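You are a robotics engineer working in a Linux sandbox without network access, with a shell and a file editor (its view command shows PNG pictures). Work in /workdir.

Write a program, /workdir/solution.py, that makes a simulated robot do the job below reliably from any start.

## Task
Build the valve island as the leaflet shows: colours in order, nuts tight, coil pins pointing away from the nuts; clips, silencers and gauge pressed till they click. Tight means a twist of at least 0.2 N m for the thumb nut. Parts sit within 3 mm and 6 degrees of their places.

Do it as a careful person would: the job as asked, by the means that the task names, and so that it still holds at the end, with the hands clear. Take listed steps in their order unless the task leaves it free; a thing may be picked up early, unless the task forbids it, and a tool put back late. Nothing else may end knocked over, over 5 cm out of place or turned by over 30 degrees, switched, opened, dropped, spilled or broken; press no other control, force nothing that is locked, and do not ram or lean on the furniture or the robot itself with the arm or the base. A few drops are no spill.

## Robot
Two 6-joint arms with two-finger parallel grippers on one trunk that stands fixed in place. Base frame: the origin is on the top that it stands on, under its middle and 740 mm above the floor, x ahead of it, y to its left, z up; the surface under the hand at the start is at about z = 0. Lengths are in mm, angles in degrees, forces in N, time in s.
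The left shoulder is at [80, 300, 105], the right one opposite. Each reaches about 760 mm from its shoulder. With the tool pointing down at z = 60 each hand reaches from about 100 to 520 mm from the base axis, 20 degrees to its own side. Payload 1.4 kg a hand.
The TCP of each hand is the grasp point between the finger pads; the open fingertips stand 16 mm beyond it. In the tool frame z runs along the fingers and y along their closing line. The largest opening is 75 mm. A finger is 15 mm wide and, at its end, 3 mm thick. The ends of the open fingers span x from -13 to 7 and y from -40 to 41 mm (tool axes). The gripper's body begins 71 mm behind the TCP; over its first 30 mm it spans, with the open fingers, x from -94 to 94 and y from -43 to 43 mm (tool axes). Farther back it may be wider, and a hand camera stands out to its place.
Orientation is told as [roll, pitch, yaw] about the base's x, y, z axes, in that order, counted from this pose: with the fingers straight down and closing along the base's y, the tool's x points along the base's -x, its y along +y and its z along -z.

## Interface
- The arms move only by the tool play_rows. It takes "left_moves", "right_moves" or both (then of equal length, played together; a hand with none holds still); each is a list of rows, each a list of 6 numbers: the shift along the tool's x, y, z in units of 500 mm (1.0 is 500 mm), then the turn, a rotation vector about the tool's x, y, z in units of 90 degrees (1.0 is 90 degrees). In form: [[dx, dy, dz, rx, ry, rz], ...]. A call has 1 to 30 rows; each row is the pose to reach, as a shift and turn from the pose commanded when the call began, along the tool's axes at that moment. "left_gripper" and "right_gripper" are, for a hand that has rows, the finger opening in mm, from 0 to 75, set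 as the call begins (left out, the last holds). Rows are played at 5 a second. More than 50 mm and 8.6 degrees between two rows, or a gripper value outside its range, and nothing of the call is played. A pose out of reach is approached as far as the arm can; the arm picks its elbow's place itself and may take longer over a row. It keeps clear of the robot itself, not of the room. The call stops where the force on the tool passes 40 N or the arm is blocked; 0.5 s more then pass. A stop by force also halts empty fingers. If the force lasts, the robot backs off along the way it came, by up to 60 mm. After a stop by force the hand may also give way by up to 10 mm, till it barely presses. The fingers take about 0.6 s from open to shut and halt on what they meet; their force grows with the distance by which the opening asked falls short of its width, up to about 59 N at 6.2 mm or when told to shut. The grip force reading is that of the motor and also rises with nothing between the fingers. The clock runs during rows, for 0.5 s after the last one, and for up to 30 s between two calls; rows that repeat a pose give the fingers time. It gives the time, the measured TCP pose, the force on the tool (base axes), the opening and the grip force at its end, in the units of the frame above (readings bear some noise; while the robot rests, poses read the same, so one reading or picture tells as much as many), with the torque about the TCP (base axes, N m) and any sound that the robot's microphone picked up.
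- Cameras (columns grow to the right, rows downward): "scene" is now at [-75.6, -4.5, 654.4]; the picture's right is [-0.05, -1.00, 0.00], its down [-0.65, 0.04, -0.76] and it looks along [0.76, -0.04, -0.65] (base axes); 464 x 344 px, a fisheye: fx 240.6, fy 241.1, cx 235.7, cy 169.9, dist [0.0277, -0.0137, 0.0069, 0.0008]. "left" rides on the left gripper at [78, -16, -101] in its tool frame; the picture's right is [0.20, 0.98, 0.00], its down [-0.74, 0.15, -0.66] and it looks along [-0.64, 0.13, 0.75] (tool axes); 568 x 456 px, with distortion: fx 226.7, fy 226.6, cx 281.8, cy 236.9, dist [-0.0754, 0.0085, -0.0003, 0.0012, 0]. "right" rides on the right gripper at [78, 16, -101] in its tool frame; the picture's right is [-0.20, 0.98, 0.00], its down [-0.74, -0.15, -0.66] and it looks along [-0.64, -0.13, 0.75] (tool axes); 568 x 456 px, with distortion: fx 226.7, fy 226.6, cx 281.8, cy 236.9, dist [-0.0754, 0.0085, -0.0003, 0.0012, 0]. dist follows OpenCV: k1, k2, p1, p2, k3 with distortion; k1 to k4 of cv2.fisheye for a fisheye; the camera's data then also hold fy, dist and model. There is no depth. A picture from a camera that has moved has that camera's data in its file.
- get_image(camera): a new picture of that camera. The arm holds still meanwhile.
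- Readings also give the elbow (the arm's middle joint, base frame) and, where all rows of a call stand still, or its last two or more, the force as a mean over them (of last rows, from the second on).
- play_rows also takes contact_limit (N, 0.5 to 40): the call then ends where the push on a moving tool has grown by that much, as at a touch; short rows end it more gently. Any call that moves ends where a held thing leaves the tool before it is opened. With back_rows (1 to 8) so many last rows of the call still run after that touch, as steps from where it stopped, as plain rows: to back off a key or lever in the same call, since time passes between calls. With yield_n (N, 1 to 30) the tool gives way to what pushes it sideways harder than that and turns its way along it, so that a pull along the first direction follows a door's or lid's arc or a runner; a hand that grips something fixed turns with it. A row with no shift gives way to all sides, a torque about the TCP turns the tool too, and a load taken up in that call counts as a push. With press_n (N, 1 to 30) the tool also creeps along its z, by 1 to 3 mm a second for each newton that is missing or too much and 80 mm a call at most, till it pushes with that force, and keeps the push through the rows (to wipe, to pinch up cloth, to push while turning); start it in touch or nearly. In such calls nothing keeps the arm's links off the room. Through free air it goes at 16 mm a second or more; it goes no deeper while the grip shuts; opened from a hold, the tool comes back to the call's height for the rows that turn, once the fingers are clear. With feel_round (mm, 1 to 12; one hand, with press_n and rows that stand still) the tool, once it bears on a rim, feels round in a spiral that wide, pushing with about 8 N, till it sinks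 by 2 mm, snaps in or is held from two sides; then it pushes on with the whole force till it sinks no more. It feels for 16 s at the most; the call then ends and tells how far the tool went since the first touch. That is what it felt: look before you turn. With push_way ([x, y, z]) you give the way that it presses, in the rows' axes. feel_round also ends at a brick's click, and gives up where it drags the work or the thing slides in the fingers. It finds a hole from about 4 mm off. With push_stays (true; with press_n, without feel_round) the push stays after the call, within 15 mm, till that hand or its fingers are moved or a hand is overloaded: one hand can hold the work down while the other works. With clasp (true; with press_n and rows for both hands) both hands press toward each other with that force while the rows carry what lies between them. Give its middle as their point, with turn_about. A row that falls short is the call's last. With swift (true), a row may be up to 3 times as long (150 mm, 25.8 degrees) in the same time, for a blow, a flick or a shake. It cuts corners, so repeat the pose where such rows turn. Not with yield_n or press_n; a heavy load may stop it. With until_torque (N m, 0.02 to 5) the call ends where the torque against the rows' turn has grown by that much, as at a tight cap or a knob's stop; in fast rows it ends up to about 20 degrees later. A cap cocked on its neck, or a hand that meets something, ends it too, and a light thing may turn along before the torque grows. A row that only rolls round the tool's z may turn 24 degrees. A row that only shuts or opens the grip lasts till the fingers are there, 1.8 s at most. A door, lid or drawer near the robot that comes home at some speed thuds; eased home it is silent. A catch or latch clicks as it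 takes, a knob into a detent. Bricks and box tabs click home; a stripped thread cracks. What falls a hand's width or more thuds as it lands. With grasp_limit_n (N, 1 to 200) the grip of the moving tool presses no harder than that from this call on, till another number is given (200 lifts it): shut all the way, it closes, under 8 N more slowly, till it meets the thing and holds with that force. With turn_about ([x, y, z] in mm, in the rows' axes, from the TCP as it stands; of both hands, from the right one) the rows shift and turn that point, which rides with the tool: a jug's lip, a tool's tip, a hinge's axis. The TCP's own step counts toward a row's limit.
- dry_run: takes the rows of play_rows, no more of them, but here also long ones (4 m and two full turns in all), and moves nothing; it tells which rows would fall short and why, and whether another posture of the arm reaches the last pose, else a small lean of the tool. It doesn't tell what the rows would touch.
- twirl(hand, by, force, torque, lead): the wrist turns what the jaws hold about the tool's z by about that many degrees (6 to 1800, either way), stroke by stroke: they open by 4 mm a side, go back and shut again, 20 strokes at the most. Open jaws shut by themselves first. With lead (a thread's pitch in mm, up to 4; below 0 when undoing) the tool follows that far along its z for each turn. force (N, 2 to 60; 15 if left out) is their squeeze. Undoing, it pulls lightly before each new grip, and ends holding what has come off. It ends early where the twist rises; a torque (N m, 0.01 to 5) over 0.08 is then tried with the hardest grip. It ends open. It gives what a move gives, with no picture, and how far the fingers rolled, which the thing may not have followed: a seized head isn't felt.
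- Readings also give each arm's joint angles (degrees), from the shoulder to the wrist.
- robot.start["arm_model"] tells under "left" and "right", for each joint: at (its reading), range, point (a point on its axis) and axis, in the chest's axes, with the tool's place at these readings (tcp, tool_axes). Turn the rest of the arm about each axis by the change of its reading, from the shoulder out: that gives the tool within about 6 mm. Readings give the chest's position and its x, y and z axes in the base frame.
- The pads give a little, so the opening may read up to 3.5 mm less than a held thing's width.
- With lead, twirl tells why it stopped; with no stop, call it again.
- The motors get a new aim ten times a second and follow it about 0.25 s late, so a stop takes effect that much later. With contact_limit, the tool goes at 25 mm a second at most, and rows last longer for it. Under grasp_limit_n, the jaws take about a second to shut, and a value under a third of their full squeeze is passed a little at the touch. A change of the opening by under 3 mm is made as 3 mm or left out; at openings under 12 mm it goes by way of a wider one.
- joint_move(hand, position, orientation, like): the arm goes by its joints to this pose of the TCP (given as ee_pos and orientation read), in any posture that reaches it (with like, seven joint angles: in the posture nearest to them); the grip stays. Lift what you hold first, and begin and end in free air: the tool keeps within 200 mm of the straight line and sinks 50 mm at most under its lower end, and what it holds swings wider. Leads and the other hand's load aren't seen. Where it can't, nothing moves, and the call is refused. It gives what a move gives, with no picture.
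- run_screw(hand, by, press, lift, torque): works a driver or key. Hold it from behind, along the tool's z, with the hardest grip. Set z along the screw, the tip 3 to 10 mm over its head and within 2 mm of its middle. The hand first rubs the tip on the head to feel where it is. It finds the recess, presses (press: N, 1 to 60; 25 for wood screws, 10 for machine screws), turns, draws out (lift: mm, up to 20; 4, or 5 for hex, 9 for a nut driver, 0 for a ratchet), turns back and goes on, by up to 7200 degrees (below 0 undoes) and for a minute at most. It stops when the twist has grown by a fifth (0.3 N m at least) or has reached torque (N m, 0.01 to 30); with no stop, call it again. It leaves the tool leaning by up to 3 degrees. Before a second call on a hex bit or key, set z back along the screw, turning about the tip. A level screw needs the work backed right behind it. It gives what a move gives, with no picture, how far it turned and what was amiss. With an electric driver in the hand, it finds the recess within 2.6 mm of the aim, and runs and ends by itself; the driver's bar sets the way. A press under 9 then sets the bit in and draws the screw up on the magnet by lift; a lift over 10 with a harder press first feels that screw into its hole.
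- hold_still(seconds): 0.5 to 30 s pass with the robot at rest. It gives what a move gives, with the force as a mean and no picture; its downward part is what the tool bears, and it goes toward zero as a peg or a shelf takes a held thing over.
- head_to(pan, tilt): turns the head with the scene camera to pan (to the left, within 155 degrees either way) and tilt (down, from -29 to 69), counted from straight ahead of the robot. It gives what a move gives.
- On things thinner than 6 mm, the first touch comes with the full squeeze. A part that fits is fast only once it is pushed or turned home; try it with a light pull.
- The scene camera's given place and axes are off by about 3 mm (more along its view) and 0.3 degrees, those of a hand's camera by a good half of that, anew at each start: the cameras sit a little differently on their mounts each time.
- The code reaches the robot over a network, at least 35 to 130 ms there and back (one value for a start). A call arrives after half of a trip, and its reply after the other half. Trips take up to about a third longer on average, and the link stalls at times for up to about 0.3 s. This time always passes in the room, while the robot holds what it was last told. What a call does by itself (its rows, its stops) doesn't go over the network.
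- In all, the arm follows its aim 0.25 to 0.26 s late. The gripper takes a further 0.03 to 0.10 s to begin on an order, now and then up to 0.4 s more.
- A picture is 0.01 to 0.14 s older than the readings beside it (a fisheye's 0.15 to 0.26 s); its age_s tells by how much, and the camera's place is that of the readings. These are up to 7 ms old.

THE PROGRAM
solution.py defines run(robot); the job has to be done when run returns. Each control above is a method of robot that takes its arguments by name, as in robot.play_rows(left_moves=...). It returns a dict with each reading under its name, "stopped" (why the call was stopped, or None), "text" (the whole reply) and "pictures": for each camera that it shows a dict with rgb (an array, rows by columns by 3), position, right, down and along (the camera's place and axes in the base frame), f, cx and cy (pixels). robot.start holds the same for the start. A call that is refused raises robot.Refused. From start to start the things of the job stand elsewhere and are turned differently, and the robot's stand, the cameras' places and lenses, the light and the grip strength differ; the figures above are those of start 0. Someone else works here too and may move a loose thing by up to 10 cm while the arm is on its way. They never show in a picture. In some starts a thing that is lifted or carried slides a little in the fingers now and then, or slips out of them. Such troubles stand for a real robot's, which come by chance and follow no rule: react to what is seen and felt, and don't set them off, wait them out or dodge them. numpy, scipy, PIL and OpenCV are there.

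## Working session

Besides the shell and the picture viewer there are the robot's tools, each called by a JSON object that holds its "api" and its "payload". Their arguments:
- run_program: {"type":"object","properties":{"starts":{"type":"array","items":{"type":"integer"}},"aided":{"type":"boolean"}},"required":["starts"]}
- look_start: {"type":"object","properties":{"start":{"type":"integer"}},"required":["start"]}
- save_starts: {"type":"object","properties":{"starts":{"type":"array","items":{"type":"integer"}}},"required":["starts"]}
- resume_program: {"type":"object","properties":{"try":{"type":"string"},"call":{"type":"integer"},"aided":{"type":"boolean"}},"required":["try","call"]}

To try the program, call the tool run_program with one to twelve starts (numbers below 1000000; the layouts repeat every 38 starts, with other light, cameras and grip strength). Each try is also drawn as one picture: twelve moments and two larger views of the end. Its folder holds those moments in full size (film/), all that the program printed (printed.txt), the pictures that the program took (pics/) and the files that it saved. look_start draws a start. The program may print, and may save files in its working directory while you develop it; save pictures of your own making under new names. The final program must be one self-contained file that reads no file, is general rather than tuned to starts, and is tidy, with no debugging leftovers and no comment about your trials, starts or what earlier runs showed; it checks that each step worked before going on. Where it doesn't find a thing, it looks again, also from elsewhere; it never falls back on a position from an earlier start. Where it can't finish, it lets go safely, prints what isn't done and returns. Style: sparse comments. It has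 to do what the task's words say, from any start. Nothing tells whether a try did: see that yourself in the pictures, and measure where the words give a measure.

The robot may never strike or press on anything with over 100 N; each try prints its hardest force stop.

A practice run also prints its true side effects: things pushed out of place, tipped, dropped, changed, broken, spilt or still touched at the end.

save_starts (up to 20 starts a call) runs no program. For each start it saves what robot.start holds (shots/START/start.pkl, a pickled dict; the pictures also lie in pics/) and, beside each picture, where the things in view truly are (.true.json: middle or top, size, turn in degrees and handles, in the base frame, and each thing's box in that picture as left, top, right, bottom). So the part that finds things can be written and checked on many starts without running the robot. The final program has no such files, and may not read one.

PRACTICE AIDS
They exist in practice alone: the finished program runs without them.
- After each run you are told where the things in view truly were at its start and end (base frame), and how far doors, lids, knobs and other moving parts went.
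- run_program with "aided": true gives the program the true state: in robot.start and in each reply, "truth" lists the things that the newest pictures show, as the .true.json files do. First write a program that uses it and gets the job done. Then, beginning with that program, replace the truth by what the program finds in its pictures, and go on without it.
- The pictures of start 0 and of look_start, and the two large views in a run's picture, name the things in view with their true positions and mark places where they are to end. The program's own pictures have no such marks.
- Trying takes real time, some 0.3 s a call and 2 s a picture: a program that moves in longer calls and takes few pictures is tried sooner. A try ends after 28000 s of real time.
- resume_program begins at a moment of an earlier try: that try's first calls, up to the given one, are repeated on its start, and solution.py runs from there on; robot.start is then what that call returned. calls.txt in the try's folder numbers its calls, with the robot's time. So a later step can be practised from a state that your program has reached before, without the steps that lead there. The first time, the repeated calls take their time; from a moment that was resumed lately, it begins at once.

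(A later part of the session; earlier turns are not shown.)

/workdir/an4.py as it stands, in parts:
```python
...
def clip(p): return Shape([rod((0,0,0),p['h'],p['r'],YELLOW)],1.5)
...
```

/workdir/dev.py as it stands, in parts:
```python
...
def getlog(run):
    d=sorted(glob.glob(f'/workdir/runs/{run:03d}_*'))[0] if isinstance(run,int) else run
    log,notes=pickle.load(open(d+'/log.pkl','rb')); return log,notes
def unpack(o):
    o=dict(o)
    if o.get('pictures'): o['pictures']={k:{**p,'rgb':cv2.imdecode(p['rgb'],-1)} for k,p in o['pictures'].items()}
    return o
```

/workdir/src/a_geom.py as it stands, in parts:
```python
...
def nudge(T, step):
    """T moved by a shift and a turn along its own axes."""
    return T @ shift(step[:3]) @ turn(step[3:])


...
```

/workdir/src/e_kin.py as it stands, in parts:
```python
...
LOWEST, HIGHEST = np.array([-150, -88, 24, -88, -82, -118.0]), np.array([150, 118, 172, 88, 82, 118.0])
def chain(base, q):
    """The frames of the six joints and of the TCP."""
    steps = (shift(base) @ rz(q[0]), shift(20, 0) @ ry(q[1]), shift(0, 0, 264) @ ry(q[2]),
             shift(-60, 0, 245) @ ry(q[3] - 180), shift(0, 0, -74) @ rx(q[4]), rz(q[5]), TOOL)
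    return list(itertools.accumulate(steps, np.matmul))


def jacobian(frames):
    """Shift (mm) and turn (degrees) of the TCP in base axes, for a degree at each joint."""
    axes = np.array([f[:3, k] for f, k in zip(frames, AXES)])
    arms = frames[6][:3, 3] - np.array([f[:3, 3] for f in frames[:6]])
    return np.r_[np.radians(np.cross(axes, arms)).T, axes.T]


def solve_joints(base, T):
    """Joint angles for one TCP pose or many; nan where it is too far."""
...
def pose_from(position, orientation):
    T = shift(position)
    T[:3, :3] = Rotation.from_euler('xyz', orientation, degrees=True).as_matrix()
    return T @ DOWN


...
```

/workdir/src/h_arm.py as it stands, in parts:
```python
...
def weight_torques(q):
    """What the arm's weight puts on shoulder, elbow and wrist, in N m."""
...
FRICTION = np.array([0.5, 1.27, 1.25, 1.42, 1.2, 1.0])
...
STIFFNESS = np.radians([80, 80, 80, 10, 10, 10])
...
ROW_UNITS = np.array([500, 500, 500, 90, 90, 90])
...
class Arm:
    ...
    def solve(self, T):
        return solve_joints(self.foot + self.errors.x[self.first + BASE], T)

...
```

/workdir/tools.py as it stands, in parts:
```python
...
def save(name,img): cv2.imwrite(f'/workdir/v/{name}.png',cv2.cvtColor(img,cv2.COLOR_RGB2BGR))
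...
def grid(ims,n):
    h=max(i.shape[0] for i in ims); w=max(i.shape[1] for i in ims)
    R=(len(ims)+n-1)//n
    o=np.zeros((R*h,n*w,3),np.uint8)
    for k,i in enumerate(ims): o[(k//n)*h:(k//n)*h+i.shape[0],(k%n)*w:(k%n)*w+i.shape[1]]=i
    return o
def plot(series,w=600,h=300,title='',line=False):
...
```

View /workdir/v/a.png

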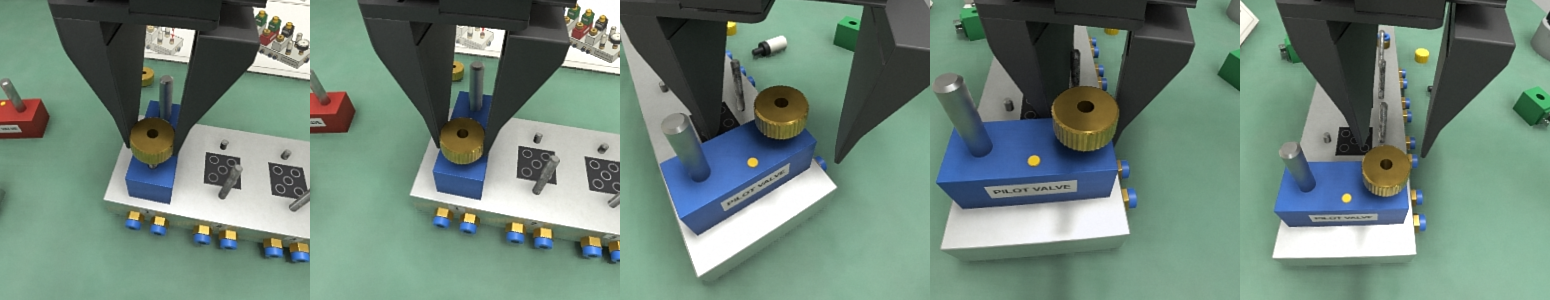

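View /workdir/runs/010_start7/film.png

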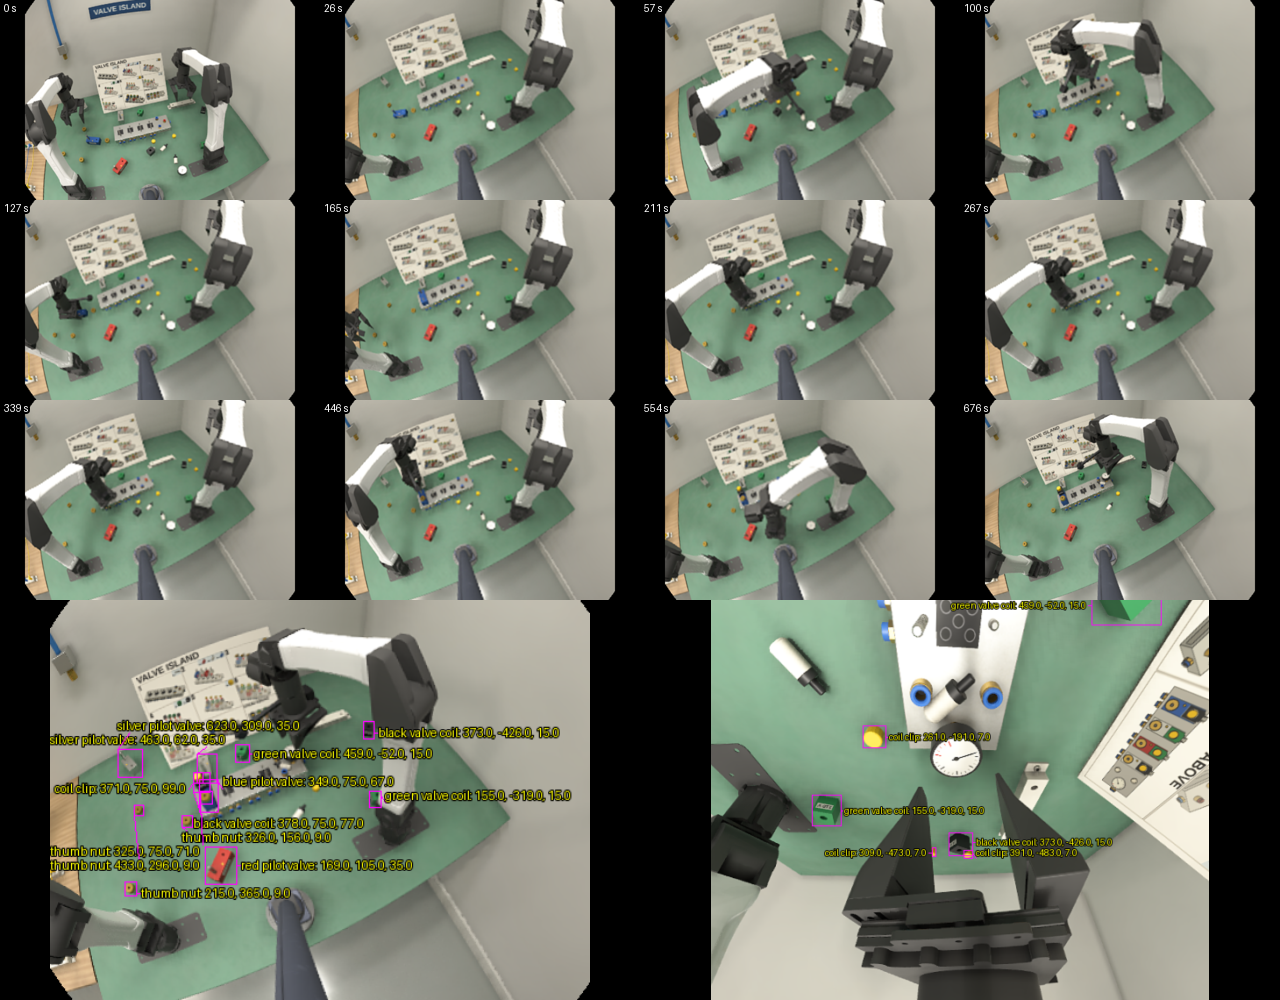

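```bash
cd /workdir && cat > an23.py <<'E'
from dev import *
for run in ('runs/010_start4','runs/010_start7'):
    log,notes=getlog(run); last=None
    for i,(name,a,o) in enumerate(log):
        if o.get('truth') and name=='get_image':
            t=[(x['name'][:5],x['middle'],x.get('turn',x.get('turned'))) for x in o['truth'] if 'middle' in x and ('nut' in x['name'] or 'blue' in x['name']) and x['middle'][2]>55 and x['middle'][2]<90]
            if t and t!=last: print(i,t)
            last=t
    print([x for x in o['truth'] if 'middle' not in x][:3], o['truth'][0])
log,notes=getlog('runs/010_start4')
k=[n[0] for n in notes if n[1]=='truth'][-1]
for i in range(k-8,k+3):
    name,a,o=log[i]
    print(i,name,{x:(len(y) if isinstance(y,list) else y) for x,y in a.items()},o.get('time'),o.get('left_ee_pos'),o.get('left_orientation'),o.get('left_width'),o.get('left_force'),o.get('left_wrist_torque'))
pics=[i for i in range(k) if log[i][0]=='get_image'][-3:]
save('a',grid([unpack(log[i][2])['pictures']['left']['rgb'][::-1,::-1][100:400,130:440].copy() for i in pics],3))
E
python an23.py
```

```text
[{'name': 'blue pilot valve', 'centre': [351.0, 270.0, 67.0], 'size': [76.0, 32.0, 69.0], 'yaw': 13.0, 'tilt': 0, 'foot_top_z': [32.0, 101.0]}, {'name': 'black valve coil', 'centre': [122.0, -171.0, 15.0], 'size': [44.0, 28.0, 30.0], 'yaw': -141.0, 'tilt': 0, 'foot_top_z': [0.0, 30.0]}, {'name': 'silver pilot valve', 'centre': [277.0, 446.0, 35.0], 'size': [76.0, 32.0, 69.0], 'yaw': -79.0, 'tilt': 0, 'foot_top_z': [0.0, 69.0]}] {'name': 'blue pilot valve', 'centre': [351.0, 270.0, 67.0], 'size': [76.0, 32.0, 69.0], 'yaw': 13.0, 'tilt': 0, 'foot_top_z': [32.0, 101.0]}
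[{'name': 'blue pilot valve', 'centre': [349.0, 75.0, 67.0], 'size': [76.0, 32.0, 69.0], 'yaw': 0.0, 'tilt': 0, 'foot_top_z': [32.0, 101.0]}, {'name': 'black valve coil', 'centre': [373.0, -426.0, 15.0], 'size': [44.0, 28.0, 30.0], 'yaw': -34.0, 'tilt': 0, 'foot_top_z': [0.0, 30.0]}, {'name': 'silver pilot valve', 'centre': [463.0, 62.0, 35.0], 'size': [76.0, 32.0, 69.0], 'yaw': 176.0, 'tilt': 0, 'foot_top_z': [0.0, 69.0]}] {'name': 'blue pilot valve', 'centre': [349.0, 75.0, 67.0], 'size': [76.0, 32.0, 69.0], 'yaw': 0.0, 'tilt': 0, 'foot_top_z': [32.0, 101.0]}
133 play_rows {'left_moves': 2, 'left_gripper': 38.0} 336.0 [321.9, 271.8, 85.9] [2.6, -1.0, -123.3] 38.2 [1.4, -0.1, -1.8] [0.0, -0.03, -0.05]
134 play_rows {'left_moves': 27, 'swift': True} 342.1 [325.0, 274.2, 90.8] [-1.2, 3.1, 116.3] 38.2 [2.7, 0.3, 0.3] [-0.01, 0.04, 0.04]
135 get_image {'camera': 'left'} None None None None None None
136 play_rows {'left_moves': 3, 'grasp_limit_n': 25, 'left_gripper': 0.0} 344.3 [325.3, 274.2, 90.7] [-1.2, 3.1, 116.4] 25.2 [-2.7, -0.6, -0.5] [0.01, -0.06, 0.0]
137 play_rows {'left_moves': 18, 'swift': True, 'until_torque': 0.4} 348.5 [322.0, 272.4, 86.3] [2.6, -1.0, -122.4] 25.2 [5.4, -4.0, 3.1] [-0.01, -0.25, 0.1]
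138 play_rows {'left_moves': 2, 'left_gripper': 38.0} 349.6 [321.5, 272.3, 86.1] [2.4, -1.1, -123.3] 38.2 [-0.5, 0.7, -0.9] [0.02, 0.02, -0.08]
139 play_rows {'left_moves': 27, 'swift': True} 355.6 [325.3, 273.6, 91.2] [-1.2, 3.0, 116.5] 38.2 [0.4, -0.4, 0.0] [-0.04, 0.07, -0.02]
140 get_image {'camera': 'left'} None None None None None None
141 play_rows {'left_moves': 9} 358.8 [326.0, 274.5, 90.3] [-1.3, 2.8, 116.4] 38.2 [3.0, 0.5, 1.1] [-0.05, 0.08, -0.02]
142 play_rows {'left_moves': 3, 'grasp_limit_n': 25, 'left_gripper': 0.0} 360.8 [320.3, 279.9, 88.0] [-0.7, 0.7, 116.5] 0.0 [1.0, 2.9, -1.1] [0.07, 0.1, 0.0]
143 play_rows {'left_moves': 2, 'swift': False} 362.5 [320.2, 280.4, 120.0] [-1.3, 0.7, 116.6] 0.0 [-0.3, 0.9, -3.6] [0.05, -0.11, -0.02]
```

```bash
cd /workdir && cat > an23.py <<'E'
from dev import *
for run in ('runs/010_start4','runs/010_start7'):
    log,notes=getlog(run); last=None
    for i,(name,a,o) in enumerate(log):
        if o.get('truth') and name=='get_image':
            t=[(x['name'][:5],x['centre'],x['yaw'],x['tilt']) for x in o['truth'] if ('nut' in x['name'] or 'blue' in x['name']) and x['centre'][2]>55 and x['centre'][2]<90]
            if t and t!=last: print(i,t)
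            last=t
    print({x['name']:x['size'] for _,_,o in log for x in o.get('truth',[])})
E
python an23.py
```

```text
44 [('blue ', [127.0, 52.0, 66.0], -151.0, 1)]
69 [('blue ', [348.0, 275.0, 67.0], 0.0, 0)]
86 [('blue ', [348.0, 275.0, 67.0], 0.0, 0), ('thumb', [322.0, 275.0, 89.0], -103.0, 0)]
89 [('blue ', [348.0, 275.0, 67.0], 0.0, 0), ('thumb', [321.0, 275.0, 86.0], -103.0, 2)]
93 [('blue ', [348.0, 275.0, 67.0], 0.0, 0), ('thumb', [323.0, 275.0, 80.0], -103.0, 1)]
97 [('blue ', [347.0, 275.0, 67.0], 0.0, 0), ('thumb', [324.0, 275.0, 77.0], 135.0, 0)]
103 [('blue ', [348.0, 275.0, 67.0], 1.0, 0), ('thumb', [324.0, 275.0, 76.0], -102.0, 0)]
108 [('blue ', [348.0, 275.0, 67.0], 1.0, 0), ('thumb', [324.0, 275.0, 75.0], 27.0, 0)]
113 [('blue ', [348.0, 275.0, 67.0], 1.0, 0), ('thumb', [324.0, 275.0, 75.0], 152.0, 0)]
119 [('blue ', [348.0, 275.0, 67.0], 1.0, 0), ('thumb', [324.0, 275.0, 74.0], -82.0, 0)]
124 [('blue ', [348.0, 275.0, 67.0], 1.0, 0), ('thumb', [324.0, 275.0, 73.0], 51.0, 0)]
129 [('blue ', [348.0, 275.0, 67.0], 1.0, 0), ('thumb', [324.0, 275.0, 73.0], 174.0, 0)]
135 [('blue ', [348.0, 275.0, 67.0], 1.0, 0), ('thumb', [324.0, 275.0, 72.0], -63.0, 0)]
140 [('blue ', [351.0, 270.0, 67.0], 14.0, 0), ('thumb', [328.0, 265.0, 72.0], 93.0, 0)]
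148 [('blue ', [351.0, 270.0, 67.0], 14.0, 0), ('thumb', [328.0, 265.0, 72.0], 96.0, 0)]
179 [('blue ', [352.0, 270.0, 67.0], 13.0, 0), ('thumb', [328.0, 265.0, 72.0], 96.0, 0)]
216 [('blue ', [351.0, 270.0, 67.0], 13.0, 0), ('thumb', [327.0, 265.0, 72.0], 94.0, 0)]
{'blue pilot valve': [76.0, 32.0, 69.0], 'black valve coil': [44.0, 28.0, 30.0], 'silver pilot valve': [76.0, 32.0, 69.0], 'green valve coil': [44.0, 28.0, 30.0], 'red pilot valve': [76.0, 32.0, 69.0], 'thumb nut': [26.0, 26.0, 18.0], 'coil clip': [20.0, 20.0, 14.0], 'plug-in silencer': [18.0, 18.0, 47.0]}
54 [('blue ', [348.0, 75.0, 67.0], 0.0, 0)]
79 [('blue ', [348.0, 75.0, 67.0], 0.0, 0), ('thumb', [321.0, 74.0, 86.0], 76.0, 4)]
81 [('blue ', [348.0, 75.0, 67.0], 0.0, 0), ('thumb', [321.0, 74.0, 86.0], 76.0, 5)]
83 [('blue ', [348.0, 75.0, 67.0], 0.0, 0), ('thumb', [324.0, 75.0, 77.0], 76.0, 0)]
87 [('blue ', [348.0, 75.0, 67.0], 0.0, 0), ('thumb', [324.0, 75.0, 77.0], -74.0, 0)]
94 [('blue ', [348.0, 75.0, 67.0], 0.0, 0), ('thumb', [324.0, 75.0, 76.0], 56.0, 0)]
101 [('blue ', [348.0, 75.0, 67.0], 0.0, 0), ('thumb', [324.0, 75.0, 75.0], -173.0, 0)]
107 [('blue ', [348.0, 75.0, 67.0], 0.0, 0), ('thumb', [324.0, 75.0, 75.0], -43.0, 0)]
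113 [('blue ', [348.0, 75.0, 67.0], 0.0, 0), ('thumb', [324.0, 75.0, 74.0], 86.0, 0)]
120 [('blue ', [348.0, 75.0, 67.0], 0.0, 0), ('thumb', [324.0, 75.0, 73.0], -145.0, 0)]
127 [('blue ', [348.0, 75.0, 67.0], 0.0, 0), ('thumb', [324.0, 75.0, 73.0], -13.0, 0)]
133 [('blue ', [348.0, 75.0, 67.0], 0.0, 0), ('thumb', [324.0, 75.0, 72.0], 123.0, 0)]
140 [('blue ', [348.0, 75.0, 67.0], 1.0, 0), ('thumb', [324.0, 75.0, 71.0], -107.0, 0)]
145 [('blue ', [348.0, 75.0, 67.0], 1.0, 0), ('thumb', [324.0, 75.0, 71.0], 57.0, 0)]
151 [('blue ', [348.0, 75.0, 67.0], 1.0, 0), ('thumb', [324.0, 75.0, 71.0], 53.0, 0)]
162 [('blue ', [349.0, 75.0, 67.0], 0.0, 0), ('thumb', [325.0, 75.0, 71.0], 50.0, 0)]
298 [('blue ', [349.0, 75.0, 67.0], 0.0, 0), ('thumb', [325.0, 75.0, 71.0], 51.0, 0)]
{'blue pilot valve': [76.0, 32.0, 69.0], 'black valve coil': [44.0, 28.0, 30.0], 'silver pilot valve': [76.0, 32.0, 69.0], 'green valve coil': [44.0, 28.0, 30.0], 'red pilot valve': [76.0, 32.0, 69.0], 'thumb nut': [26.0, 26.0, 18.0], 'coil clip': [20.0, 20.0, 14.0], 'plug-in silencer': [18.0, 18.0, 47.0]}
```

View /workdir/v/a.png

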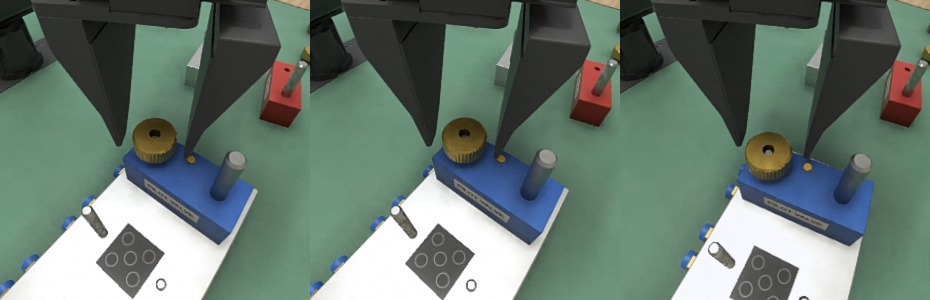

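```bash
cd /workdir && cat > an24.py <<'E'
from dev import *
ims=[]
for run in ('runs/010_start4','runs/010_start7'):
    log,notes=getlog(run)
    ns=[n for n in notes if n[1]=='look' and 'silencer' in n[8]]
    k=ns[0][0]
    for i in range(k-4,k+5):
        name,a,o=log[i]
        if 'time' in o: print(i,name,{x:(len(y) if isinstance(y,list) else y) for x,y in a.items()},o.get('time'),o.get('right_ee_pos'),o.get('right_orientation'),o.get('right_joint angles'),o.get('right_force'),[l for l in o['text'].splitlines() if not l.startswith(('left','right_','chest','head','time'))])
    for n in ns[:3]: ims.append(unpack(log[n[0]-1][2])['pictures']['right']['rgb'][::-1,::-1][60:400,100:470].copy())
save('a',grid(ims,3))
E
python an24.py; ls runs/010_start7/film
```

```text
245 play_rows {'right_moves': 3, 'swift': False} 552.5 [195.6, -14.3, 49.2] [0.5, 26.5, 141.0] [82.3, 28.1, 0.0, 96.1, 70.8, 112.2, -55.7] [-1.2, 0.4, -4.0] ["right joints allow a turn about the tool's z of: [180.0, -60.0]"]
246 play_rows {'right_moves': 30, 'swift': False} 559.3 [367.6, 59.0, 80.9] [3.0, -62.8, 42.5] [50.5, 10.1, 0.0, 126.1, -18.9, 94.2, 3.7] [4.9, 7.6, 0.3] ["right joints allow a turn about the tool's z of: [110.0, -120.0]"]
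247 play_rows {'right_moves': 5, 'swift': False} 560.9 [367.0, 59.5, 80.6] [3.8, -62.7, 41.5] [50.7, 10.1, 0.0, 126.0, -18.8, 94.3, 4.2] [0.4, 1.1, 0.7] ["right joints allow a turn about the tool's z of: [110.0, -120.0]"]
249 play_rows {'right_moves': 9} 564.1 [369.1, 56.2, 80.3] [3.4, -62.0, 40.5] [50.5, 10.1, 0.0, 125.5, -17.6, 95.5, 4.7] [-0.2, -1.2, -1.3] ["right joints allow a turn about the tool's z of: [110.0, -120.0]"]
251 play_rows {'right_moves': 9} 567.2 [368.4, 55.8, 82.8] [4.1, -61.8, 39.6] [50.6, 9.6, 0.0, 125.2, -16.6, 95.6, 5.2] [1.3, 2.8, 0.0] ["right joints allow a turn about the tool's z of: [110.0, -120.0]"]
252 play_rows {'right_moves': 3, 'swift': False} 568.5 [370.1, 55.3, 77.8] [3.4, -62.7, 40.5] [50.4, 10.3, 0.0, 126.5, -19.4, 95.4, 4.5] [-0.8, 2.4, 6.4] ["right joints allow a turn about the tool's z of: [110.0, -120.0]"]
246 play_rows {'right_moves': 3, 'swift': False} 582.2 [141.5, -38.5, 49.4] [0.7, 25.3, -27.1] [49.4, 7.9, 0.0, 122.1, 55.5, 65.3, 75.5] [0.9, -1.2, -5.2] ["right joints allow a turn about the tool's z of: [40.0, -210.0]"]
247 play_rows {'right_moves': 30, 'swift': False} 589.0 [364.2, -140.0, 79.9] [1.0, -63.1, 61.0] [10.8, -10.6, 0.0, 143.7, -4.0, 45.9, -29.0] [-8.1, -1.9, -2.0] ["right joints allow a turn about the tool's z of: [150.0, -90.0]"]
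248 play_rows {'right_moves': 4, 'swift': False} 590.5 [364.7, -140.9, 79.5] [1.3, -63.0, 60.5] [10.5, -10.5, 0.0, 143.6, -3.9, 45.8, -28.9] [0.2, -0.2, 0.0] ["right joints allow a turn about the tool's z of: [150.0, -90.0]"]
250 play_rows {'right_moves': 9} 593.3 [365.2, -142.0, 80.9] [2.5, -64.0, 59.4] [9.8, -10.4, 0.0, 144.0, -4.9, 44.6, -28.4] [-1.8, -1.9, -0.3] ["right joints allow a turn about the tool's z of: [150.0, -90.0]"]
252 play_rows {'right_moves': 9} 596.1 [365.0, -141.5, 81.6] [2.4, -64.3, 59.6] [9.8, -10.6, 0.0, 144.1, -5.3, 44.4, -28.3] [-4.0, -2.4, -0.7] ["right joints allow a turn about the tool's z of: [150.0, -90.0]"]
253 play_rows {'right_moves': 4, 'swift': False} 597.6 [365.2, -143.0, 70.9] [2.6, -64.6, 59.6] [9.3, -8.9, 0.0, 145.8, -8.5, 43.6, -28.6] [-6.5, -3.4, 8.9] ["right joints allow a turn about the tool's z of: [150.0, -90.0]"]
00_0s.png
01_26s.png
02_57s.png
03_100s.png
04_127s.png
05_165s.png
06_211s.png
07_267s.png
08_339s.png
09_446s.png
10_554s.png
11_676s.png
```

View /workdir/v/a.png

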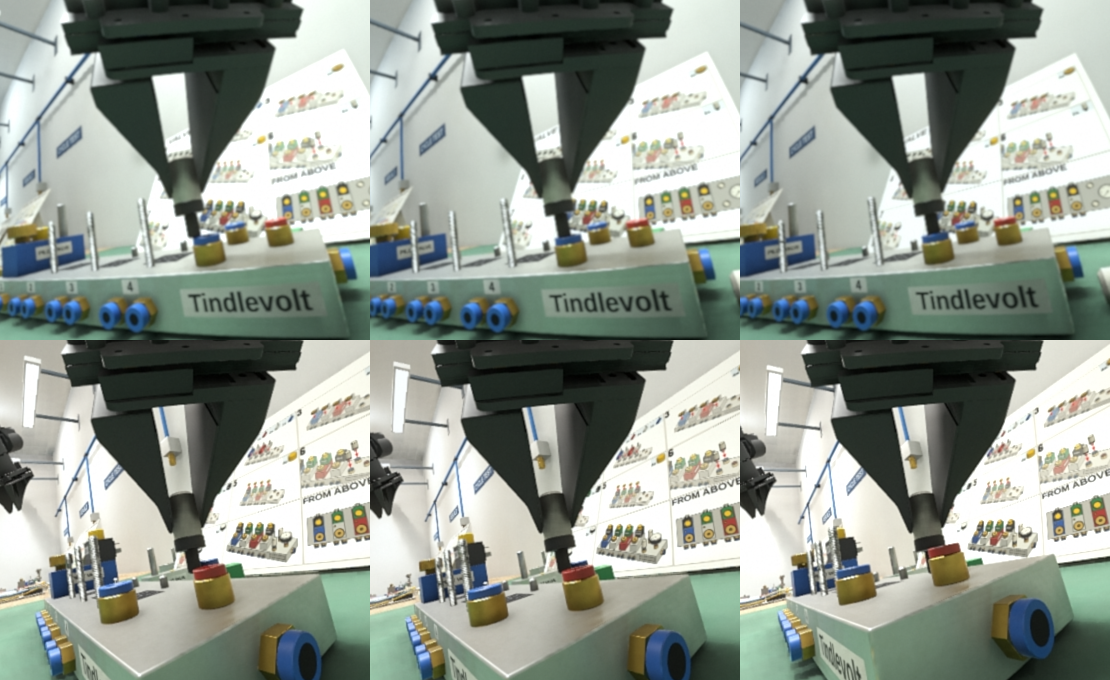

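```bash
cd /workdir && cat > an25.py <<'E'
from dev import *
import sys
def commands(log):
    """yield (i, side, list of commanded q per row, reading q, reply, args)"""
    aim={'left':None,'right':None}; foot={'left':np.array([60,300,105.]),'right':np.array([60,-300,105.])}
    for i,(name,a,o) in enumerate(log):
        if 'refused' in o: continue
        if name=='joint_move': aim[a['hand']]=None if o['stopped'] else pose_from(a['position'],a['orientation'])
        elif name=='twirl': aim[a['hand']]=None
        elif name=='play_rows':
            for h in aim:
                if h+'_moves' in a:
                    if o['stopped'] or a.get('press_n'): aim[h]=None
                    if aim[h] is None: continue
                    Ts=[aim[h]]+[nudge(aim[h],np.array(r)*ROW_UNITS) for r in a[h+'_moves']]; aim[h]=Ts[-1]
                    yield i,h,solve_joints(foot[h],np.array(Ts)),solve_joints(foot[h],pose_from(o[h+'_ee_pos'],o[h+'_orientation'])),o,a
def is_shake(c): return len(c)>=10 and np.abs(np.abs(c[-1]-c[-2])-.75*FRICTION).max()<.05 and np.abs(np.abs(c[-1]-c[-8])-1.5*FRICTION).max()<.05
if __name__=='__main__':
  S=[];M=[]
  for r,run in enumerate(sys.argv[1:]):
    log,notes=getlog(run)
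    for i,h,c,q,o,a in commands(log):
        k=2*r+(h=='right')
        if is_shake(c): S.append(np.r_[k,q-c[-1],weight_torques(q),q,o[h+'_width']])
        elif len(c)>4 and np.abs(c[-1]-c[-2]).max()>.02 and not a.get('until_torque'):
            M.append(np.r_[k,q-c[-1],weight_torques(q),q,np.sign(c[-1]-c[-3])*(np.abs(c[-1]-c[-4])>1.5)])
  S=np.array(S);M=np.array(M); print(len(S),len(M))
  ims=[]
  for j in range(6):
    x=lambda A: A[:,7+j-1] if 1<=j<=3 else A[:,10+j]
    ims.append(plot([(x(S[S[:,0]==k]),np.clip(S[S[:,0]==k,1+j],-3,3)) for k in np.unique(S[:,0])],420,260,'shaken J%d'%(j+1)))
  for j in range(6):
    x=lambda A: A[:,7+j-1] if 1<=j<=3 else A[:,10+j]
    A=M[M[:,16+j]!=0]
    ims.append(plot([(x(A[A[:,0]==k]),np.clip(A[A[:,0]==k,1+j],-4,4)) for k in np.unique(A[:,0])],420,260,'moved J%d'%(j+1)))
  save('a',grid(ims,3))
E
python an25.py runs/009_start4 runs/010_start4 runs/010_start7
```

```text
170 146
```

View /workdir/v/a.png

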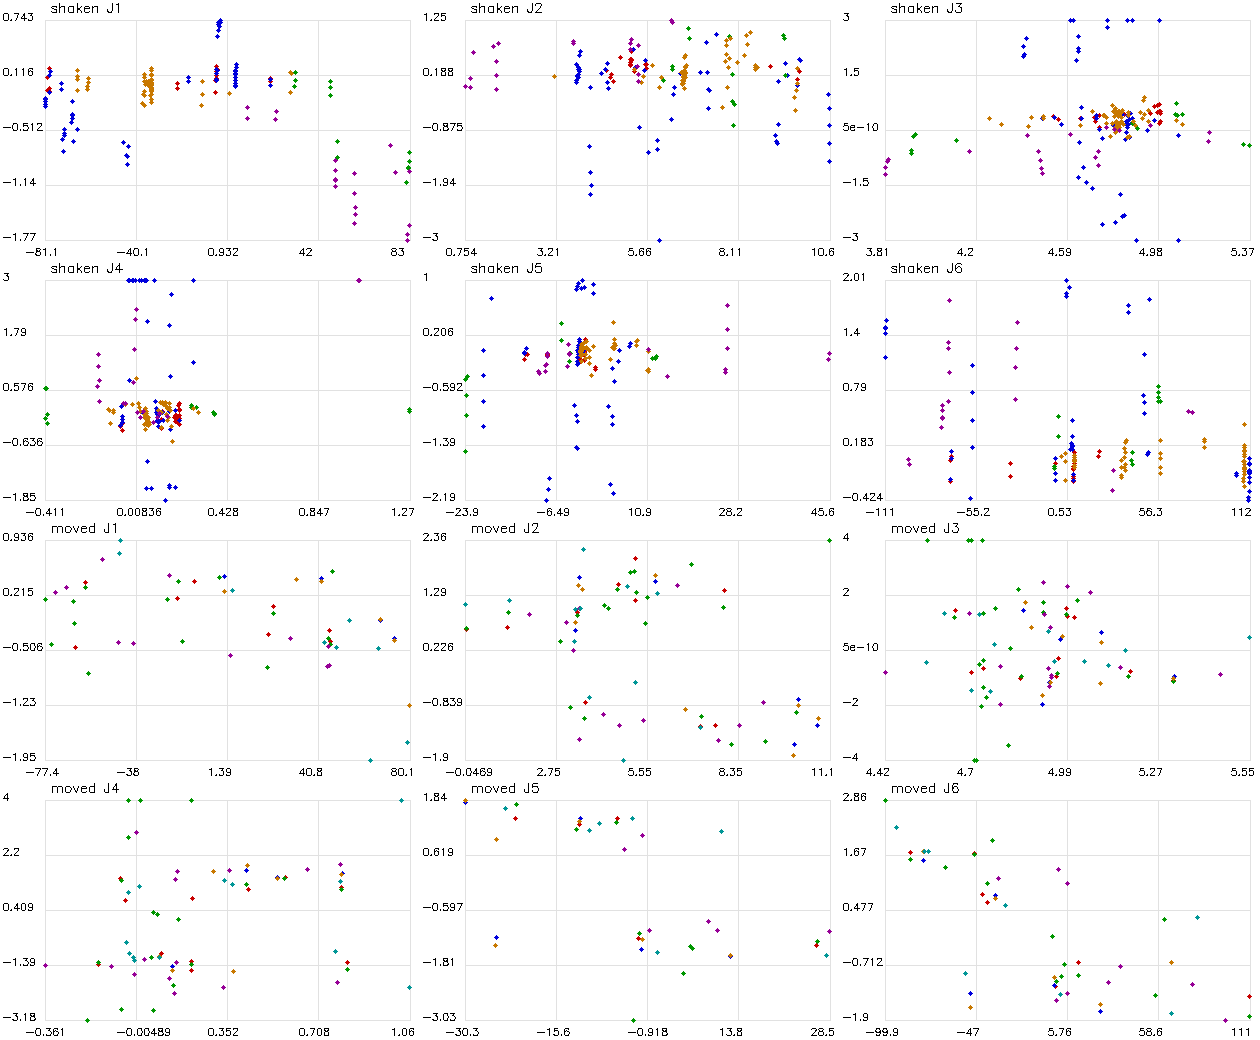

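```bash
cd /workdir && cat > an26.py <<'E'
from an25 import *
for run,hand,lo,hi in (('runs/010_start7','right',200,275),('runs/010_start4','right',215,256),('runs/010_start4','left',142,170)):
    log,notes=getlog(run); print(run,hand)
    for i,h,c,q,o,a in commands(log):
        if h==hand and lo<=i<=hi:
            print(i,len(c)-1,'S' if is_shake(c) else ' ',np.round(q-c[-1],1),np.round(q),'lim',np.round(np.nanmin(np.minimum(c-LOWEST,HIGHEST-c)),0),np.nanargmin(np.nanmin(np.minimum(c-LOWEST,HIGHEST-c),0))+1,[l for l in o['text'].splitlines() if not l.startswith(('left','right','chest','head','time'))] or '')
E
python an26.py
```

```text
runs/010_start7 right
217 15   [-1.7  1.2 -1.5 -0.6  1.3  2.3] [ 79. -24. 127.  80.  -9. -93.] lim 8.0 4 
219 13 S [-1.   0.7 -0.6  0.1 -0.2  0.7] [ 58. -23. 137.  63.  -9. -72.] lim 8.0 4 
221 3   [-1.4  0.4 -1.4  1.  -1.3  0.4] [ 58. -21. 140.  60.  -8. -72.] lim 25.0 4 
222 12 S [-1.2  0.8 -0.6  0.7 -0.1  1. ] [ 58. -20. 145.  54.  -8. -72.] lim 25.0 3 
223 9 S [-1.6  0.5 -0.8  1.5 -0.1  1.2] [ 58. -20. 145.  54.  -8. -72.] lim 25.0 3 
224 9 S [-1.4  0.2 -1.   2.1 -0.3  1.3] [ 58. -20. 145.  54.  -9. -72.] lim 24.0 3 
225 9 S [-1.5 -0.1 -1.2  2.3 -0.2  1.8] [ 58. -20. 145.  53.  -8. -72.] lim 24.0 3 
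226 3   [-1.4 -0.  -1.1  1.2 -0.2  1.4] [ 58. -20. 145.  53.  -8. -72.] lim 26.0 3 
227 3   [-1.5  1.9  0.7 -2.   0.2  1.5] [ 58. -22. 139.  60.  -8. -73.] lim 26.0 4 
228 30   [-1.3 -0.4 -0.5  1.2 -1.3 -0.4] [ 77.   4. 118.  56.  11.  75.] lim 14.0 4 
229 9 S [-1.   0.7 -0.1 -0.  -0.   0.5] [ 77.   4. 117.  57.  11.  75.] lim 29.0 4 
231 12 S [-0.7  0.8 -0.2  0.1 -0.4  0.5] [ 74.   5. 122.  49.  15.  77.] lim 31.0 4 
232 5   [-0.5  0.5 -0.8  0.7 -0.6  0.3] [ 74.   6. 123.  49.  15.  77.] lim 38.0 4 
233 3   [-0.8  0.5 -0.2  2.4  0.5  0.4] [ 74.   5. 123.  52.  16.  77.] lim 39.0 4 
234 4   [-0.8  1.4  1.3 -1.3 -0.3  0.6] [ 74.   2. 117.  60.  16.  77.] lim 27.0 4 
235 3   [-0.9  1.6  0.7 -1.4 -0.2  0.8] [ 74.  -0. 105.  74.  16.  77.] lim 13.0 4 
236 26   [-0.5 -0.1 -1.3  1.1 -1.6  1.8] [ 48.   4. 111.  72.  30. -75.] lim 13.0 4 
238 12 S [-0.9  0.9 -0.6  0.3 -0.3  0.4] [ 49.   7. 122.  56.  26. -76.] lim 17.0 4 
240 2   [-1.1 -0.4 -1.2  1.6 -1.3 -0.3] [ 50.   8. 124.  54.  26. -76.] lim 32.0 4 
241 12 S [-1.   0.7 -0.8  0.7 -0.3  0.6] [ 49.  11. 126.  48.  26. -76.] lim 35.0 4 
242 9 S [-1.1  0.4 -0.8  0.8  0.   0.6] [ 49.  11. 127.  48.  26. -76.] lim 39.0 4 
243 9 S [-1.1  0.2 -1.   1.1  0.3  0.5] [ 49.  11. 127.  48.  26. -76.] lim 39.0 4 
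244 9 S [-1.2  0.1 -1.2  1.4  0.6  0.5] [ 49.  11. 126.  48.  26. -76.] lim 39.0 4 
245 3   [-1.1  0.1 -1.1  1.2  0.5  0.4] [ 49.  11. 127.  48.  26. -76.] lim 41.0 4 
246 3   [-1.2  2.1  0.  -0.9  0.7 -0.1] [ 49.   8. 122.  55.  25. -75.] lim 32.0 4 
247 30   [-0.6 -0.4  0.9  0.4  0.8  1. ] [ 11. -11. 144.  -4.  44.  29.] lim 18.0 4 
248 4   [-0.3  1.  -0.4  1.9 -0.5 -0. ] [ 11. -10. 144.  -4.  44.  29.] lim 27.0 3 
250 9 S [-0.4  0.8 -0.3  3.3 -0.1 -0.1] [ 10. -10. 144.  -5.  45.  28.] lim 26.0 3 
252 9 S [-0.3  0.8 -0.1  3.2 -0.1 -0.3] [ 10. -11. 144.  -5.  46.  28.] lim 26.0 3 
253 4   [-0.2 -0.7 -1.4  5.2  1.7 -1.2] [  9.  -9. 146.  -9.  46.  29.] lim 25.0 3 
255 5   [-0.3 -1.  -1.2  0.7  2.5 -0.4] [  9.  -9. 146. -10.  47.  28.] lim 23.0 3 
256 5   [-0.4 -1.9 -2.2 -2.8  4.  -0.5] [  9.  -9. 147. -10.  47.  28.] lim 22.0 3 
257 5   [-0.4 -2.8 -2.7 -7.   5.4 -0.7] [  9.  -9. 147. -11.  47.  28.] lim 21.0 3 
258 5   [-0.5 -3.3 -4.1 -9.5  6.8 -0.3] [  9.  -8. 147. -10.  47.  28.] lim 20.0 3 
259 5   [ -0.7  -4.   -5.2 -12.2   8.5  -0.2] [  9.  -8. 147.  -9.  47.  29.] lim 19.0 3 
260 6   [ -0.5  -5.2  -5.9 -17.3  10.3  -0.3] [  9.  -8. 147. -10.  47.  28.] lim 18.0 3 
261 6   [ -0.7  -6.1  -8.1 -19.9  12.3   0.3] [  9.  -8. 147.  -8.  47.  29.] lim 16.0 3 
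262 6   [-0.5 -0.2 -0.8  0.9  0.7  0.9] [  9.  -9. 146.  -9.  48.  30.] lim 17.0 3 
264 3   [-0.4  1.7 -0.2  1.   0.  -0.3] [  9.  -8. 146.  -9.  48.  30.] lim 25.0 3 
265 4   [-0.1  2.2  0.4 -2.1 -0.2 -0.4] [  9. -14. 138.   2.  48.  30.] lim 26.0 3 
267 2   [-0.3  1.8 -0.1 -1.6 -0.1 -0.3] [  9. -16. 131.   8.  48.  30.] lim 34.0 5 
268 15   [-1.9  1.1  0.7 -1.1  1.1  0.3] [ 63. -36. 129.  83.  11.  81.] lim 4.0 4 
270 3   [-1.1  0.1  1.1 -0.7 -0.9  0.3] [ 61. -22. 116.  83.  11.  84.] lim 4.0 4 
271 26 S [-1.7 -0.   0.1 -0.   0.1  1.5] [ 82. -30. 136.  64.  -4. -30.] lim 4.0 4 
273 2   [-2.5 -0.2 -0.9  1.3 -0.9  2.4] [ 82. -28. 138.  63.  -4. -31.] lim 24.0 4 
274 12 S [-1.  -0.1 -0.   0.1 -0.2  0.7] [ 83. -28. 143.  56.  -4. -32.] lim 27.0 4 
275 9 S [-1.8  0.6  0.1 -0.1 -0.1  1.2] [ 82. -27. 144.  56.  -4. -31.] lim 27.0 3 
runs/010_start4 right
235 22   [-1.2 -0.9 -1.  -1.3  1.  -0.7] [ 80.  16.  94.  81. -25.  66.] lim 6.0 4 
237 13 S [-1.1  0.9 -0.3 -0.  -0.4  0.7] [ 81.  27.  96.  71. -24.  57.] lim 6.0 4 
239 2   [-1.2 -0.9 -1.1  1.  -1.7  1.2] [ 83.  27.  97.  70. -23.  56.] lim 17.0 4 
240 13 S [-0.9  0.2 -0.1 -0.2 -0.4  0.7] [ 82.  29. 100.  65. -23.  56.] lim 19.0 4 
241 9 S [-0.9 -0.3 -0.2  0.  -0.7  0.8] [ 83.  29. 100.  64. -24.  56.] lim 21.0 4 
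242 9 S [-0.9 -0.4 -0.6  0.6 -1.   0.7] [ 83.  29. 100.  65. -24.  56.] lim 22.0 4 
243 9 S [-0.8 -0.8 -0.6  0.6 -1.5  0.8] [ 83.  29. 100.  65. -24.  56.] lim 22.0 4 
244 3   [-0.8 -0.6 -0.6  0.7 -1.2  0.8] [ 83.  29. 100.  65. -24.  56.] lim 24.0 4 
245 3   [-0.5  2.2  0.8 -1.6 -1.4  1.2] [ 82.  28.  96.  71. -22.  56.] lim 16.0 4 
246 30   [-0.4  2.1 -1.9  1.8 -0.6 -0.2] [ 51.  10. 126. -19.  -4.  -4.] lim 16.0 4 
247 5   [-0.9  0.6 -0.4  0.1  0.7  0.5] [ 51.  10. 126. -19.  -4.  -4.] lim 44.0 3 
249 9 S [-0.8  0.9 -0.4  0.1  0.4  0.5] [ 51.  10. 126. -18.  -5.  -5.] lim 45.0 3 
251 9 S [-0.6  1.1 -0.4  0.1  0.1  0.3] [ 51.  10. 125. -17.  -6.  -5.] lim 45.0 3 
252 3   [-0.2 -0.9 -1.9  1.7 -1.  -0.2] [ 50.  10. 127. -19.  -5.  -5.] lim 44.0 3 
254 5   [-0.5  0.1 -1.5 -5.2 -0.3  0.6] [ 50.  11. 126. -18.  -6.  -5.] lim 44.0 3 
255 6   [ -0.6  -0.8  -2.6 -10.1  -0.4   0.5] [ 50.  11. 126. -18.  -6.  -5.] lim 42.0 3 
runs/010_start4 left
145 2   [ 0.  -0.6  1.7 -1.8  0.1  0.1] [  5.  -8. 107.  80.  -0. 112.] lim 6.0 4 
146 30   [ 0.1 -1.5  1.5 -1.   1.1  2. ] [-65.  32.  61.  81. -10. -38.] lim 6.0 4 
147 6   [ 0.2 -1.   0.1 -0.3  1.   1.4] [-77.  40.  52.  82. -12. -65.] lim 6.0 4 
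149 13 S [-0.2 -0.2 -0.2  1.2  0.7 -0.4] [-81.  41.  61.  65. -19. -59.] lim 6.0 4 
151 2   [-0.7 -1.1 -1.   2.6  1.4 -1. ] [-81.  41.  64.  62. -20. -57.] lim 24.0 4 
152 12 S [-0.2 -0.5 -4.3  6.  -0.   0.2] [-81.  41.  64.  61. -20. -57.] lim 29.0 4 
153 9 S [-0.2 -0.8 -5.9  7.1 -0.4  0.5] [-81.  41.  64.  61. -20. -57.] lim 32.0 4 
154 9 S [-0.2 -1.1 -5.8  7.1 -0.8  0.8] [-81.  41.  65.  61. -20. -57.] lim 32.0 4 
155 9 S [-0.2 -1.5 -5.8  7.  -1.1  1.1] [-81.  41.  65.  61. -20. -57.] lim 32.0 4 
156 3   [-0.2 -0.3 -5.8  6.1 -1.   0.8] [-81.  42.  60.  66. -20. -57.] lim 29.0 4 
157 3   [-0.2  0.2 -7.   6.8 -1.1  0.9] [-81.  44.  55.  71. -21. -57.] lim 24.0 4 
158 4   [ -0.1   2.4 -10.2   5.7  -1.1   0.9] [-81.  51.  33.  86. -21. -57.] lim 8.0 4 
159 3   [-0.2  3.5 -8.7  7.4 -0.9  2. ] [-80.  39.  46.  86. -21. -58.] lim 7.0 4 
160 6   [-0.2  2.8 -5.3  4.9 -3.   2.9] [ -65.   36.   59.   87.   -3. -100.] lim 6.0 4 
162 13 S [-0.2  0.1 -2.6  4.9 -2.2  1.2] [ -69.   32.   77.   73.   -8. -111.] lim 4.0 6 
164 3   [ 0.1  1.4 -3.4  6.  -3.1  0.6] [ -69.   32.   79.   71.   -8. -110.] lim 6.0 6 
165 13 S [-0.4 -1.  -1.6  4.5 -1.9  1.6] [ -69.   32.   84.   66.   -8. -110.] lim 5.0 6 
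166 9 S [-0.3 -1.1 -1.   4.2 -1.9  1.5] [ -69.   32.   85.   65.   -8. -111.] lim 4.0 6 
167 9 S [-0.3 -1.1 -1.4  4.5 -2.   1.5] [ -69.   33.   84.   65.   -8. -111.] lim 4.0 6 
168 9 S [-0.4 -0.8 -1.3  4.4 -1.9  1.4] [ -69.   33.   84.   65.   -8. -111.] lim 4.0 6 
169 3   [-0.3 -0.9 -1.3  3.2 -1.8  1.3] [ -69.   33.   84.   67.   -8. -111.] lim 6.0 6 
170 4   [-0.   1.9 -1.7  4.  -2.9  0.3] [ -69.   33.   77.   74.   -8. -111.] lim 6.0 6 
```

```bash
cd /workdir && cat > an27.py <<'E'
from an25 import *
R=[]
for run,stop in (('runs/009_start4',97),('runs/010_start7',152),('runs/010_start4',141)):
    log,notes=getlog(run)
    for i,h,c,q,o,a in commands(log):
        if i>=stop: break
        J=jacobian(chain(np.zeros(3),q)); W=np.r_[np.degrees(o[h+'_force'])/1000,o[h+'_wrist_torque']]
        R.append(np.r_[c[-1]-q,J.T@W,h=='right'])
R=np.array(R); print(len(R))
for j in range(6):
    A=np.c_[R[:,6+j],np.ones(len(R))]; k=np.linalg.lstsq(np.c_[R[:,j],np.ones(len(R))],R[:,6+j],rcond=None)[0]
    res=(R[:,6+j]-k[1])/k[0]-R[:,j]
    print(j+1,'K N m/rad',np.degrees(k[0]).round(1),'off',k[1].round(3),'res deg',res.std().round(2),'spread',R[:,j].std().round(2))
E
python an27.py
```

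```text
252
1 K N m/rad -45.5 off -0.022 res deg 0.37 spread 0.24
2 K N m/rad 4.6 off 0.072 res deg 11.43 spread 0.73
3 K N m/rad -107.1 off -0.439 res deg 0.46 spread 0.78
4 K N m/rad 18.4 off -0.262 res deg 3.32 spread 0.91
5 K N m/rad -0.2 off 0.0 res deg 43.31 spread 0.64
6 K N m/rad -0.7 off -0.012 res deg 12.82 spread 0.95
```

```bash
cd /workdir && cat > an27.py <<'E'
from an25 import *
R=[]
for run,stop in (('runs/009_start4',97),('runs/010_start7',152),('runs/010_start4',141)):
    log,notes=getlog(run)
    for i,h,c,q,o,a in commands(log):
        if i>=stop: break
        J=jacobian(chain(np.zeros(3),q)); W=np.linalg.solve(J.T,-STIFFNESS*(c[-1]-q)); W[:3]=np.radians(W[:3])*1000
        R.append(np.r_[W,o[h+'_force'],o[h+'_wrist_torque']])
R=np.array(R)
save('a',grid([plot([(R[:,j],R[:,6+j])],420,280,'xyzXYZ'[j]) for j in range(6)],3))
E
python an27.py
```

```text
(no output)
```

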